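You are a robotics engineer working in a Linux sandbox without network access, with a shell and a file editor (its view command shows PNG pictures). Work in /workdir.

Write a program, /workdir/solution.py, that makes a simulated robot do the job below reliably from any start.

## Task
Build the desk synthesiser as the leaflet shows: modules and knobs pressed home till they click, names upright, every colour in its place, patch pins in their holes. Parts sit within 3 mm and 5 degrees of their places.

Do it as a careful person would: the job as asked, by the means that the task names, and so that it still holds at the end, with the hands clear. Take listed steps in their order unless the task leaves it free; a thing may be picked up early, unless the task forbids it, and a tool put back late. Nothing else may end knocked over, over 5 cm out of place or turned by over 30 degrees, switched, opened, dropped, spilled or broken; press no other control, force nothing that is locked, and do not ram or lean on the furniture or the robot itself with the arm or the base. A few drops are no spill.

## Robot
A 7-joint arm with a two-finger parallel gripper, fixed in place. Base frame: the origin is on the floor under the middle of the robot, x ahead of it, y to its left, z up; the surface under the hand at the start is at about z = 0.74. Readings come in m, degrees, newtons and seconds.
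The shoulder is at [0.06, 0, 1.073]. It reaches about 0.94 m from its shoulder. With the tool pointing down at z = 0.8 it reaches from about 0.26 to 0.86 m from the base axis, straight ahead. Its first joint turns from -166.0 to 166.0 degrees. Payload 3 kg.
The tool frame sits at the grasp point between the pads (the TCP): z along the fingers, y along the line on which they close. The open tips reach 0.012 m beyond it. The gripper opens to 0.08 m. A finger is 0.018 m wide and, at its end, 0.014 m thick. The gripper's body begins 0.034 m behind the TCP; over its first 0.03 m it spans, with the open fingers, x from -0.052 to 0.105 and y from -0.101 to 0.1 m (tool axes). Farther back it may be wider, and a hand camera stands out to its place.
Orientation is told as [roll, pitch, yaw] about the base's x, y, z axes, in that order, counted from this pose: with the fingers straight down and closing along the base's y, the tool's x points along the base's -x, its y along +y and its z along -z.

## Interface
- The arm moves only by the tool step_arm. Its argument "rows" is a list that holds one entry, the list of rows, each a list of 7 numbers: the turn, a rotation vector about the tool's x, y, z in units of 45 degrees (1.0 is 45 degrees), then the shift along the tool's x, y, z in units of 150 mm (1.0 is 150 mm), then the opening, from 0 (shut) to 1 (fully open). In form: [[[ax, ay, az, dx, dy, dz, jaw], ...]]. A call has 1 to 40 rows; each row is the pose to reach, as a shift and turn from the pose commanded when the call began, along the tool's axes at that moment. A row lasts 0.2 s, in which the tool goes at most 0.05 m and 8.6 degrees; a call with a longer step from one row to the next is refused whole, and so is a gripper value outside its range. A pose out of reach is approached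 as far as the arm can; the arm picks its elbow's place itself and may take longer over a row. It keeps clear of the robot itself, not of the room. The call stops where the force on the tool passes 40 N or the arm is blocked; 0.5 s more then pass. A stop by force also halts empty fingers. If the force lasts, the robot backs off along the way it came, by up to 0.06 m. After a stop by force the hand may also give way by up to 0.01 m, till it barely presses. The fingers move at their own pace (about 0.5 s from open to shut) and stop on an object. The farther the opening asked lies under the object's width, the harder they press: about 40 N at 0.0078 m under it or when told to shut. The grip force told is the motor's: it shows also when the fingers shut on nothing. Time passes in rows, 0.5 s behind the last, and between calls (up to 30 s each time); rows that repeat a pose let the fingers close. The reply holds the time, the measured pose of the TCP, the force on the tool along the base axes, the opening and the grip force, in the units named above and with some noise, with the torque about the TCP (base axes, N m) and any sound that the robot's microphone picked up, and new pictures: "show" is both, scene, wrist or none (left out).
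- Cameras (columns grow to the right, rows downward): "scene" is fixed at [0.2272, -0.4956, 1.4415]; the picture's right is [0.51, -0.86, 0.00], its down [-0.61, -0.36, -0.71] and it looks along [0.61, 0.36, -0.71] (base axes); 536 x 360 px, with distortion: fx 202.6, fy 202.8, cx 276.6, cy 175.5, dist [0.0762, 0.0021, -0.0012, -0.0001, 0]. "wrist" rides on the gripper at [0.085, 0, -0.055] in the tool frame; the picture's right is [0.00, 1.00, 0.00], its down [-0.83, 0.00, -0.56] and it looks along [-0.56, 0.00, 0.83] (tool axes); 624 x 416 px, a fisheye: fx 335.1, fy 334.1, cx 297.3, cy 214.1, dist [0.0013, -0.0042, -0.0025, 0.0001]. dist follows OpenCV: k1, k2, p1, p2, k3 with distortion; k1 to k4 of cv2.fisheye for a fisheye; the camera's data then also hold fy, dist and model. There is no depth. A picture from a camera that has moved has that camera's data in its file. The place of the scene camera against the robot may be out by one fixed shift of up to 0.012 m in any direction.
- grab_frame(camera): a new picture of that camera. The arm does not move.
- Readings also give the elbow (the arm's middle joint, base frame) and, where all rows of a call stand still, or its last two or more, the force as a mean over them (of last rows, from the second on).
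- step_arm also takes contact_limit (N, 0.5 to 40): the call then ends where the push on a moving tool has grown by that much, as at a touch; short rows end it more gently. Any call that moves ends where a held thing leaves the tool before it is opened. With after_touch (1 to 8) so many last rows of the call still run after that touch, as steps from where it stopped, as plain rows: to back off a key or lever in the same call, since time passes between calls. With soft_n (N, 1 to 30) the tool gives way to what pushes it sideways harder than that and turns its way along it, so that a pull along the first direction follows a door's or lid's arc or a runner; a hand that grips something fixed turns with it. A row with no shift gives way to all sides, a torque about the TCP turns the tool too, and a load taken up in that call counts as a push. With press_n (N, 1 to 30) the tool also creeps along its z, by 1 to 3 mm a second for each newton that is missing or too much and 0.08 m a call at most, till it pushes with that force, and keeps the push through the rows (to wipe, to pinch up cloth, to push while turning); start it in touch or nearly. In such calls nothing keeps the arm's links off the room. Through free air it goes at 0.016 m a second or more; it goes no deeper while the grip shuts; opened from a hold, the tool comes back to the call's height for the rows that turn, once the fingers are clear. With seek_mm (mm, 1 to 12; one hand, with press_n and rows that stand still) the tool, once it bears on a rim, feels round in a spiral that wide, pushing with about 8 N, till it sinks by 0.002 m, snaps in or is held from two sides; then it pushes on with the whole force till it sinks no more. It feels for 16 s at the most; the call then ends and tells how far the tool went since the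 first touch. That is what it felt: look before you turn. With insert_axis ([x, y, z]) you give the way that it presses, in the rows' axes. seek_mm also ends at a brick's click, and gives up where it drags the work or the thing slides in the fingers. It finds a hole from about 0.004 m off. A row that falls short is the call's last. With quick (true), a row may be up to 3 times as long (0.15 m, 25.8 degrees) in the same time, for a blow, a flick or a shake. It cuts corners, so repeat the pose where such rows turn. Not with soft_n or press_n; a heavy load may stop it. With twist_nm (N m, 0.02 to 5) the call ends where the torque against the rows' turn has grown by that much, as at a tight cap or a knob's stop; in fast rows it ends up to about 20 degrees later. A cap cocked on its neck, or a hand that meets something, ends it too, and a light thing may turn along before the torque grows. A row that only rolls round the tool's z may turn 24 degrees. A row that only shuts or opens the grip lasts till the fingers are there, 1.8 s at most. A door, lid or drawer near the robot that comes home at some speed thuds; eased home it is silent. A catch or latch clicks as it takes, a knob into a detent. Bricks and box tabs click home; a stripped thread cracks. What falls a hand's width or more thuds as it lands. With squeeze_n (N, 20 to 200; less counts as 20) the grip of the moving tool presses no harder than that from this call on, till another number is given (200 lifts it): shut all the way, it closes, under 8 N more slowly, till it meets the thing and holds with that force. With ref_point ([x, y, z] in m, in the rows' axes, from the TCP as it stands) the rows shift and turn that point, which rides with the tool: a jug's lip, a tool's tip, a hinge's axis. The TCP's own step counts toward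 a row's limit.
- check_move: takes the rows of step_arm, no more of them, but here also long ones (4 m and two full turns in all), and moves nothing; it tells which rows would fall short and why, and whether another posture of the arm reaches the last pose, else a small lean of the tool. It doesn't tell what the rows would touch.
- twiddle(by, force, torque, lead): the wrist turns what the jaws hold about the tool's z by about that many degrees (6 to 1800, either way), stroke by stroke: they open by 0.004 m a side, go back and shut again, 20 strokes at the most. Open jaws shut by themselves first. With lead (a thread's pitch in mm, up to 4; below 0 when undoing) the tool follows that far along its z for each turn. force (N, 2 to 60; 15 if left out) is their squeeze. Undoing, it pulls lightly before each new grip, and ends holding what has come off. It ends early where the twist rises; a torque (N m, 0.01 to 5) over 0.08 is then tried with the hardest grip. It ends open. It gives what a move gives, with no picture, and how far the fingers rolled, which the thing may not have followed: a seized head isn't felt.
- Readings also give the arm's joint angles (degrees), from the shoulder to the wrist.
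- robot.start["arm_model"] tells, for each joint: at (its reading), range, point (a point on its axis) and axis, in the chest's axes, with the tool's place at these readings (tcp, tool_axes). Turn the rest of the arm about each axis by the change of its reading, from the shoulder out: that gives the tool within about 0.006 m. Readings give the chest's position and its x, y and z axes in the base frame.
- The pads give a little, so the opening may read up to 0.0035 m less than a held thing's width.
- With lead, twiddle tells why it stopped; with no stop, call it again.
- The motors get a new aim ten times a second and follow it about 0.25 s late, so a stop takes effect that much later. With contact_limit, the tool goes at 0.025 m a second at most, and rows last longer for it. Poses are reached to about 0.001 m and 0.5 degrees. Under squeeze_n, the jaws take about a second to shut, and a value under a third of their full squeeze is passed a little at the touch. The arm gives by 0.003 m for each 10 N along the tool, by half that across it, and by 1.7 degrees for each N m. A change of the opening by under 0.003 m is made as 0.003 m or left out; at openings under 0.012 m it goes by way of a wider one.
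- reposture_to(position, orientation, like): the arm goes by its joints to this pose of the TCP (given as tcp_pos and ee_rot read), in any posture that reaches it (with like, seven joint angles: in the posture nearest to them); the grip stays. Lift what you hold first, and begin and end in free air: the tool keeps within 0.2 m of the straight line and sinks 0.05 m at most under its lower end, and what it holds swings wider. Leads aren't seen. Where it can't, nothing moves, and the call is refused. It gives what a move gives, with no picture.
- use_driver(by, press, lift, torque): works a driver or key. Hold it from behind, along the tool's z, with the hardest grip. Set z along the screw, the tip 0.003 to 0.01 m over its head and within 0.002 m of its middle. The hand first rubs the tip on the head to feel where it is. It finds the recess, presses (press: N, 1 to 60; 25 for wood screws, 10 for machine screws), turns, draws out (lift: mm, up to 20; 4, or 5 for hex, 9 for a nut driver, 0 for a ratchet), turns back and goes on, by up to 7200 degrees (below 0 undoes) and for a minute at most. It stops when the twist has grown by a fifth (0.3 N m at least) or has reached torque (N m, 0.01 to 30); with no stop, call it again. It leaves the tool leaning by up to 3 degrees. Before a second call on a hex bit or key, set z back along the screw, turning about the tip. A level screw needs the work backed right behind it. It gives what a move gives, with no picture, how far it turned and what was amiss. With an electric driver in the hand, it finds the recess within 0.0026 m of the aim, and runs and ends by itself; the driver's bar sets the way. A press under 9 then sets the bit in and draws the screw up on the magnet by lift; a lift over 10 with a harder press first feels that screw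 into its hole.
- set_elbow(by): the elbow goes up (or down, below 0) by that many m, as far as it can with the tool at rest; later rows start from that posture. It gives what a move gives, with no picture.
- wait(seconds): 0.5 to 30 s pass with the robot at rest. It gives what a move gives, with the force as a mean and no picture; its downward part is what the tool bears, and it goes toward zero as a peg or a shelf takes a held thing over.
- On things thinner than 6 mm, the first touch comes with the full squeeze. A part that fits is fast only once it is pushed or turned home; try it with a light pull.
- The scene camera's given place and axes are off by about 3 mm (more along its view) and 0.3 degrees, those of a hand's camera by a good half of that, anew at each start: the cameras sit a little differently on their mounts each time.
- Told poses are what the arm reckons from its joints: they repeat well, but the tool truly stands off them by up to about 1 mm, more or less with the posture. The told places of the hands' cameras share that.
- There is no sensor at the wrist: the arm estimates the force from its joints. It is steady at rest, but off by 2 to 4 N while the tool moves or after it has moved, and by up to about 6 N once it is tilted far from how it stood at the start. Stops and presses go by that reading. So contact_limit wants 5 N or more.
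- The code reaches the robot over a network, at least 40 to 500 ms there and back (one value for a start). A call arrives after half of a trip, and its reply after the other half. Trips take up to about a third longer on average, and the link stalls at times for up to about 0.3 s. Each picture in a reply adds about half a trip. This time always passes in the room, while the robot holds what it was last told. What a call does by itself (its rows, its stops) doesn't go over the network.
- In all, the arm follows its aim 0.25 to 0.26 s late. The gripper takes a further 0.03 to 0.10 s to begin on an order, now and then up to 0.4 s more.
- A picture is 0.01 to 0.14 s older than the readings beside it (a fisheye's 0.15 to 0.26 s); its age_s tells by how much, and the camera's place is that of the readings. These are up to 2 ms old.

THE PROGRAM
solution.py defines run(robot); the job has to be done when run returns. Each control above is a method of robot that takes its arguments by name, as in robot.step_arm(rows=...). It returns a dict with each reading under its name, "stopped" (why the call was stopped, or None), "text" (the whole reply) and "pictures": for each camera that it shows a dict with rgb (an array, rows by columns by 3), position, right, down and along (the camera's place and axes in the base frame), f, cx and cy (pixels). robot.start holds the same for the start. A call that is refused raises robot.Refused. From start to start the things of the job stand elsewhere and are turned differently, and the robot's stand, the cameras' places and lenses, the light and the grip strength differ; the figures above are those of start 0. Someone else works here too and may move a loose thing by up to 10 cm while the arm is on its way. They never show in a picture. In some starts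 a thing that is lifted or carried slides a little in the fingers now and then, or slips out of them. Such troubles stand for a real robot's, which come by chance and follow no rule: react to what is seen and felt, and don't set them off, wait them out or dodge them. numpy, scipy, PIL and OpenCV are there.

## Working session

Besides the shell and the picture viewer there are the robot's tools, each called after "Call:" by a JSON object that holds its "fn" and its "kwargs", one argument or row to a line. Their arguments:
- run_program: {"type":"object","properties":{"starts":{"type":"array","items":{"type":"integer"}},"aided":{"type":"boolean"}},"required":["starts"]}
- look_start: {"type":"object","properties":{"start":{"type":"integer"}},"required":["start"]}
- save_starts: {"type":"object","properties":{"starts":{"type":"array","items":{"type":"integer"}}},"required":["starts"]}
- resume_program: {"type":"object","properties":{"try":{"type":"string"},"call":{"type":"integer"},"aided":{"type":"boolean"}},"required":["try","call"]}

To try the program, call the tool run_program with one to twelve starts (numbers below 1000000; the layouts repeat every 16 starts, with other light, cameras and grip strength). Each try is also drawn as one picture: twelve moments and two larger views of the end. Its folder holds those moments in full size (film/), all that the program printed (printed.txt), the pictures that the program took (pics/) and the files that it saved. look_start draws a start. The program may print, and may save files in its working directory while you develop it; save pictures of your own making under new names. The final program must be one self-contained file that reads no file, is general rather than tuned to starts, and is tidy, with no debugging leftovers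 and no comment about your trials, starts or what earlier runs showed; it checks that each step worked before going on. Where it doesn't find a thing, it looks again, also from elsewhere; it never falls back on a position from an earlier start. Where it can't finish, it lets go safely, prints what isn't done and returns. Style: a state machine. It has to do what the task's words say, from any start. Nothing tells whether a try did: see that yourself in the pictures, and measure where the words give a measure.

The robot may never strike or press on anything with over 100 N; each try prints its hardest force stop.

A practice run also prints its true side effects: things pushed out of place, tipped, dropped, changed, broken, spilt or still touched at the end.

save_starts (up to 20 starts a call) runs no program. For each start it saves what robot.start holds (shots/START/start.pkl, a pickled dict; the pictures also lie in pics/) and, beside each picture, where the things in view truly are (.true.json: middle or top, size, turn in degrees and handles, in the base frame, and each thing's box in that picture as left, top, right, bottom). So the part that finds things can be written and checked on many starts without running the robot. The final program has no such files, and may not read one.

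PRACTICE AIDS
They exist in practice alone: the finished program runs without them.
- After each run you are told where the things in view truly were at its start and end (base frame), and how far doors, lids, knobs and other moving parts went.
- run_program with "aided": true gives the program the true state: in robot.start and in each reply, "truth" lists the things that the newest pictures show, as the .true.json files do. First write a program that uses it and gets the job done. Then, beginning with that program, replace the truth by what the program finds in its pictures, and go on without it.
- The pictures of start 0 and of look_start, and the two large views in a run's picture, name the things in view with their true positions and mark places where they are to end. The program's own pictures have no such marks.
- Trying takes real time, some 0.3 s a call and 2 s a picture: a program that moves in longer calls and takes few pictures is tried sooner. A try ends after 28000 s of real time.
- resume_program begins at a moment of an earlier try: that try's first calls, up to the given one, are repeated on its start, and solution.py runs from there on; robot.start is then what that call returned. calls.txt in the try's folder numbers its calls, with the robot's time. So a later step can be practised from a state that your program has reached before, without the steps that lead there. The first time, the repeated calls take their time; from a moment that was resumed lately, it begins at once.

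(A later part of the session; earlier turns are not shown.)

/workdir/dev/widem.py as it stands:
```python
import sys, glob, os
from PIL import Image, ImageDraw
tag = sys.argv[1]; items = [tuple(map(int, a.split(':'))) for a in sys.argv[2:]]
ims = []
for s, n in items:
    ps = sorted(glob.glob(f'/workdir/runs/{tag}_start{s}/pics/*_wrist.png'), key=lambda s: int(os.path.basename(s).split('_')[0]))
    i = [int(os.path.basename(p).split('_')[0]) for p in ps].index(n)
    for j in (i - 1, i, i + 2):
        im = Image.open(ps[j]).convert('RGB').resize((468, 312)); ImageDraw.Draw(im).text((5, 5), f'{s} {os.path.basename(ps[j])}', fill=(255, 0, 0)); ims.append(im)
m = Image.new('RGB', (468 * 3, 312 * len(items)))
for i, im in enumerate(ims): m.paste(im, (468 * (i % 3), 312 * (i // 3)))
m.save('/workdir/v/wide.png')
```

View /workdir/v/end_042_0.png

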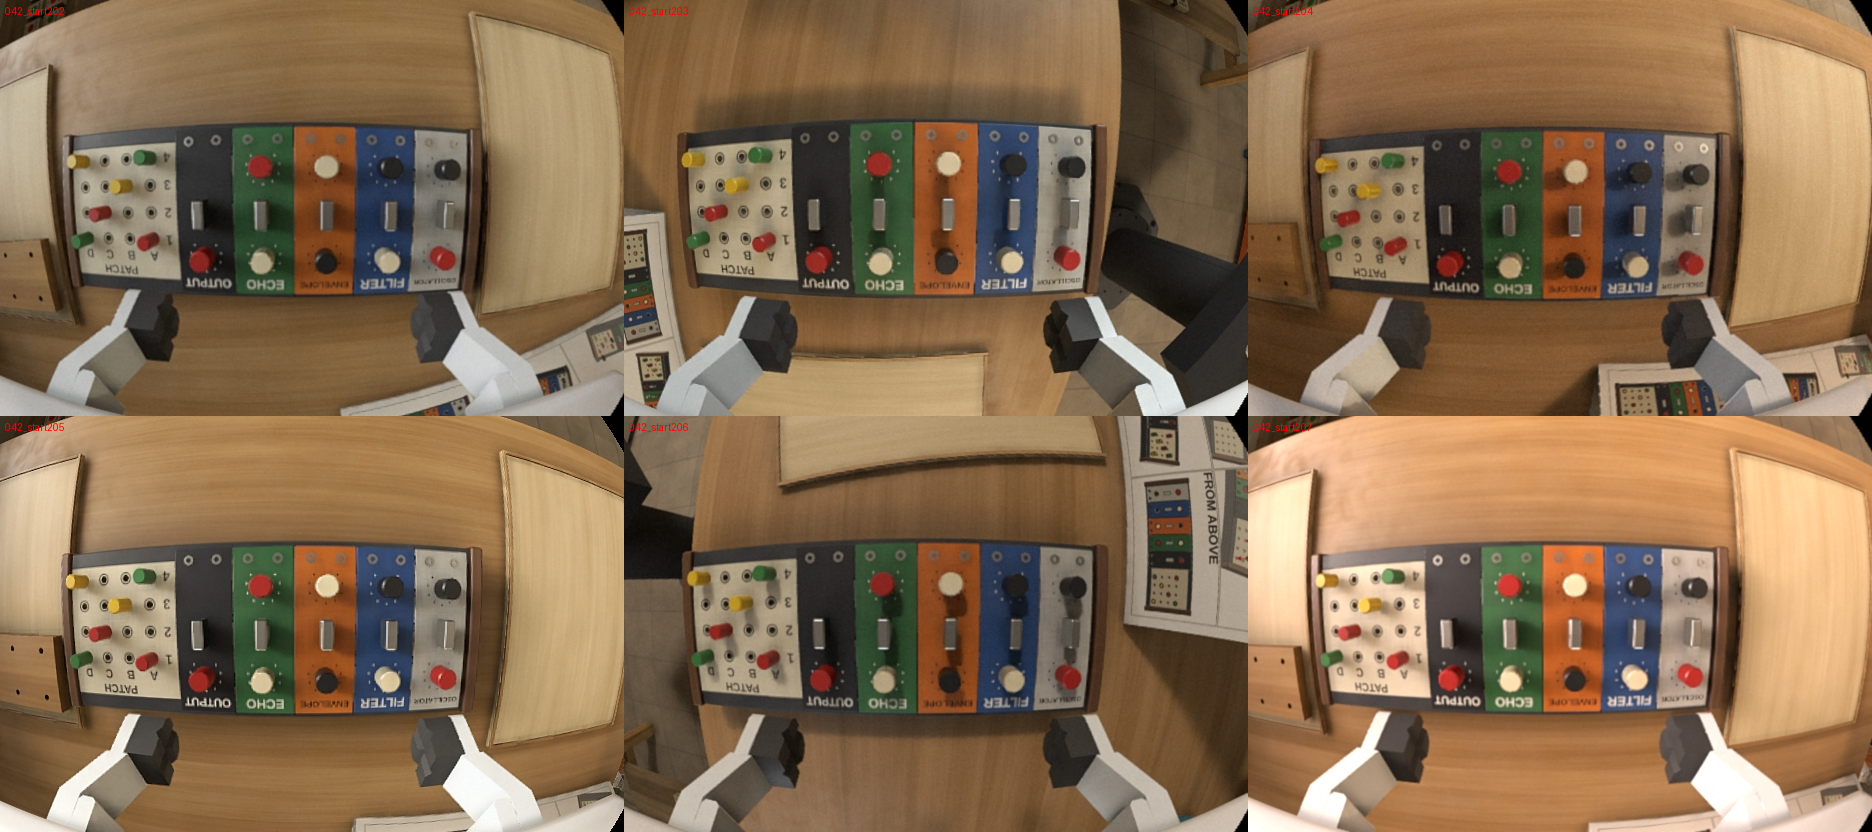

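View /workdir/v/end_042_1.png

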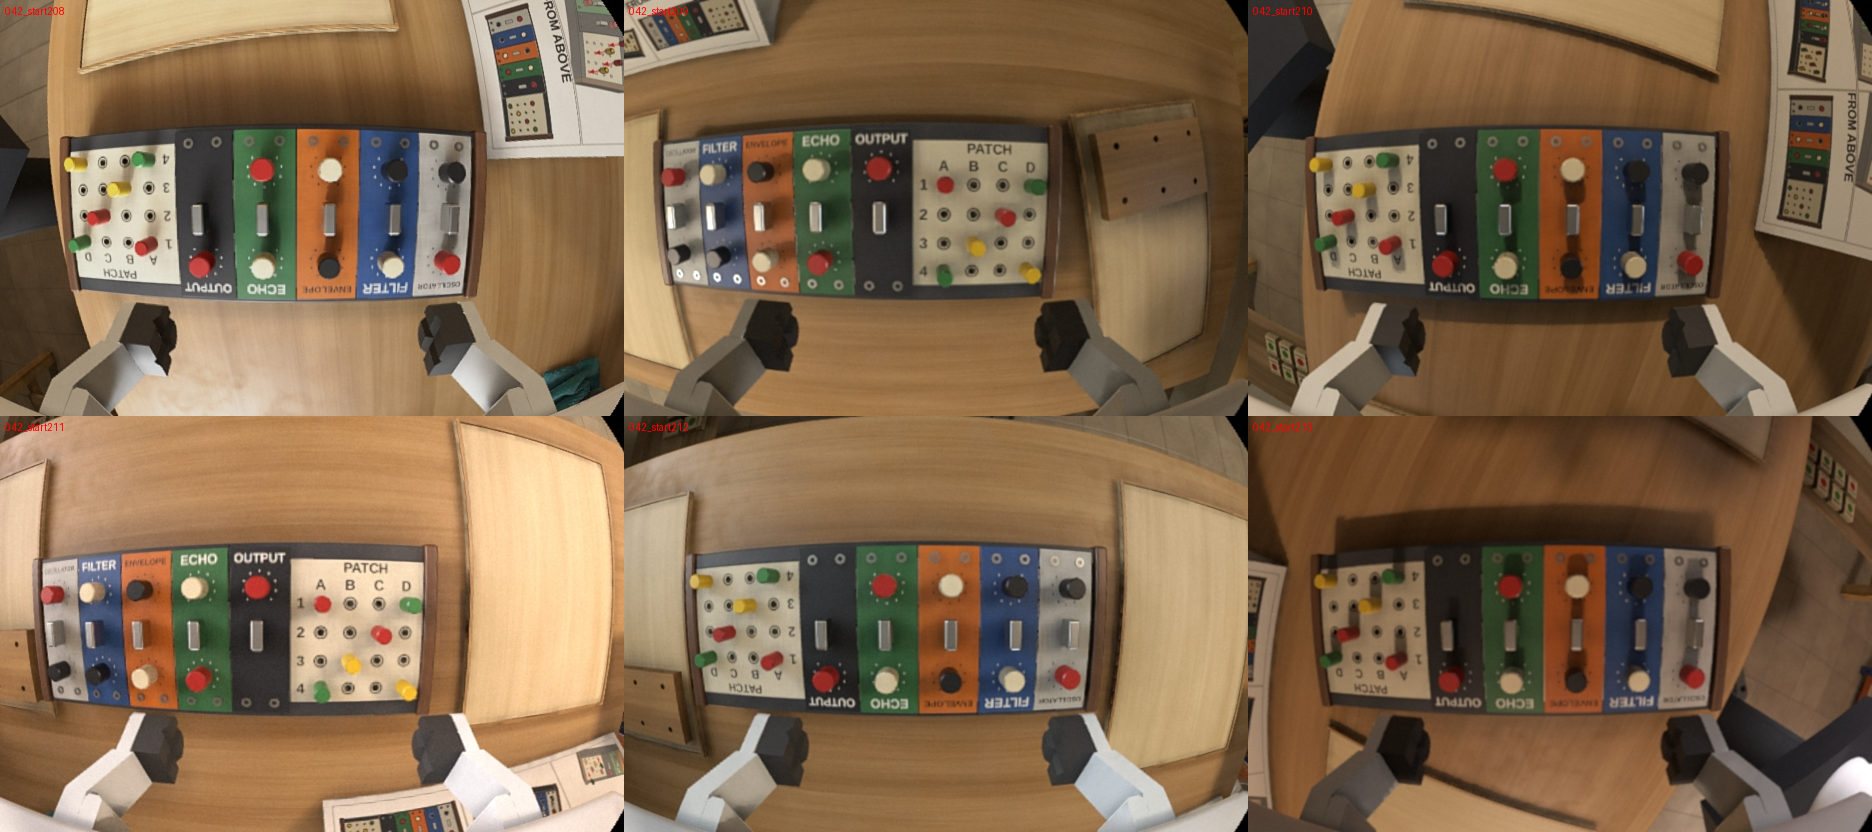

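```bash
cd /workdir; python3 - <<'EOF'
import glob, os
for tag, items in (('042', {203: [369, 371, 419, 442, 454, 456], 205: [227], 206: [215], 207: [229], 208: [196], 210: [372, 376], 212: [179]}),):
    for s, ns in items.items():
        nums = sorted(int(os.path.basename(p).split('_')[0]) for p in glob.glob(f'runs/{tag}_start{s}/pics/*_wrist.png'))
        print(s, [(n, n - nums[nums.index(n) - 1]) for n in ns])
EOF
python3 dev/widem.py 042 203:369 203:419 203:442 203:454 210:372 && cp v/wide.png v/wide_a.png; python3 dev/widem.py 042 205:227 206:215 207:229 208:196 212:179 && cp v/wide.png v/wide_b.png
```

```text
203 [(369, 2), (371, 1), (419, 8), (442, 8), (454, 8), (456, 1)]
205 [(227, 2)]
206 [(215, 1)]
207 [(229, 2)]
208 [(196, 1)]
210 [(372, 2), (376, 2)]
212 [(179, 9)]
```

View /workdir/v/wide_a.png

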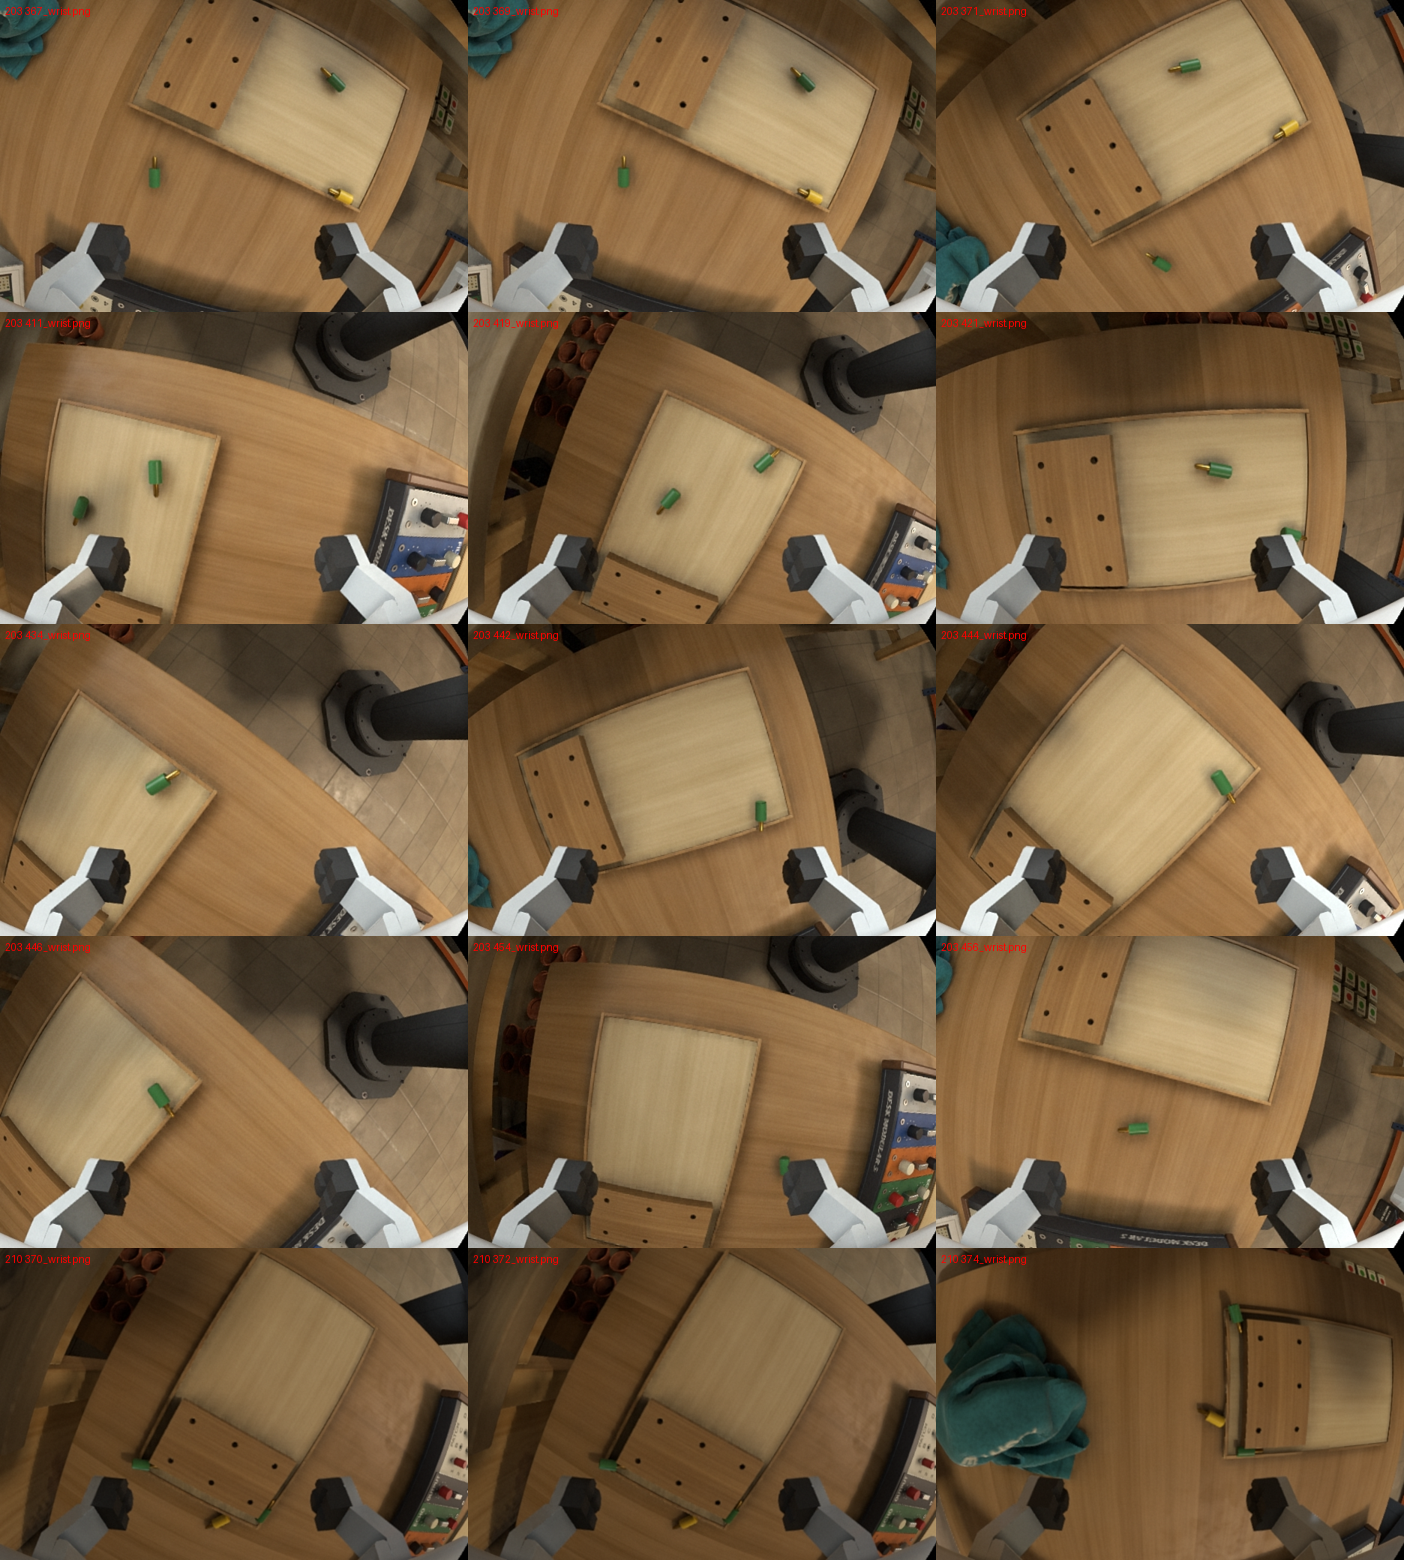

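View /workdir/v/wide_b.png

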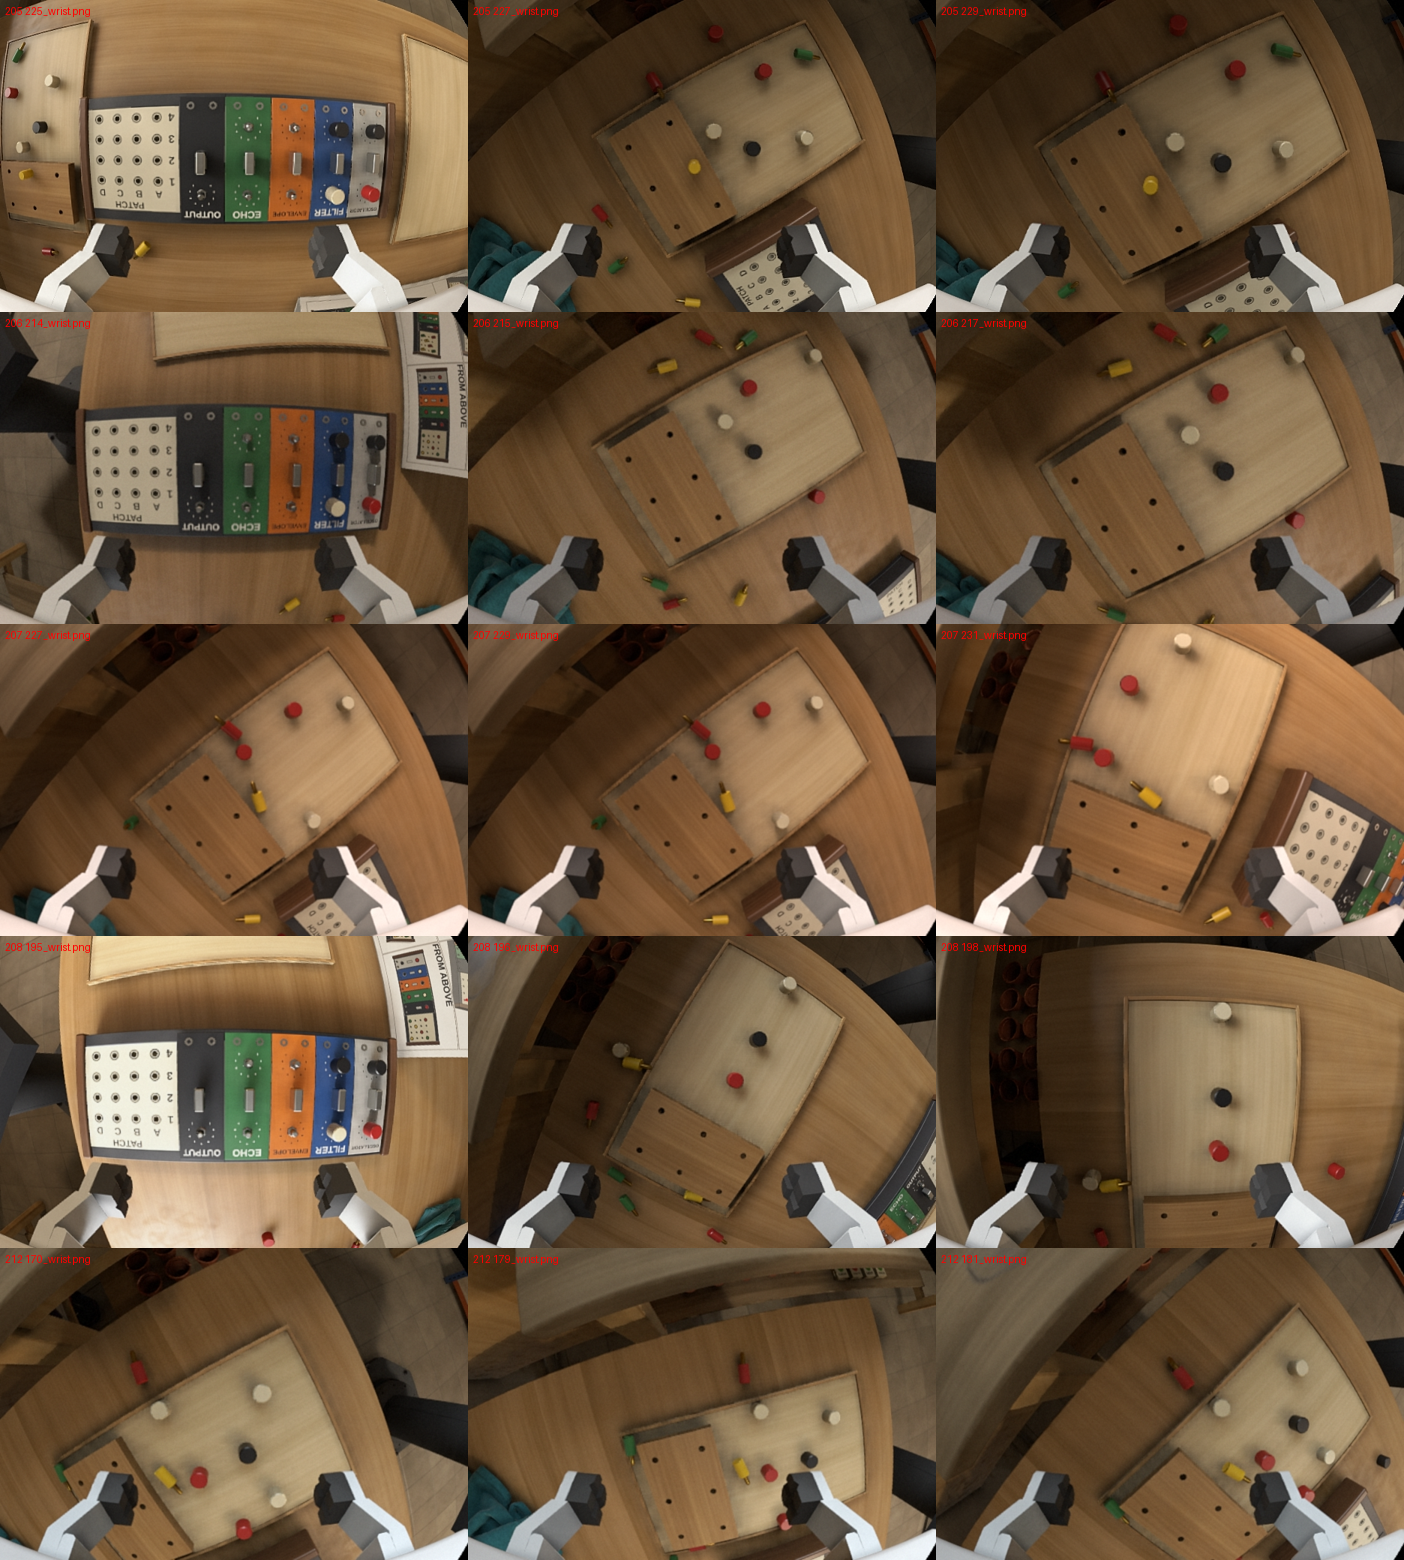

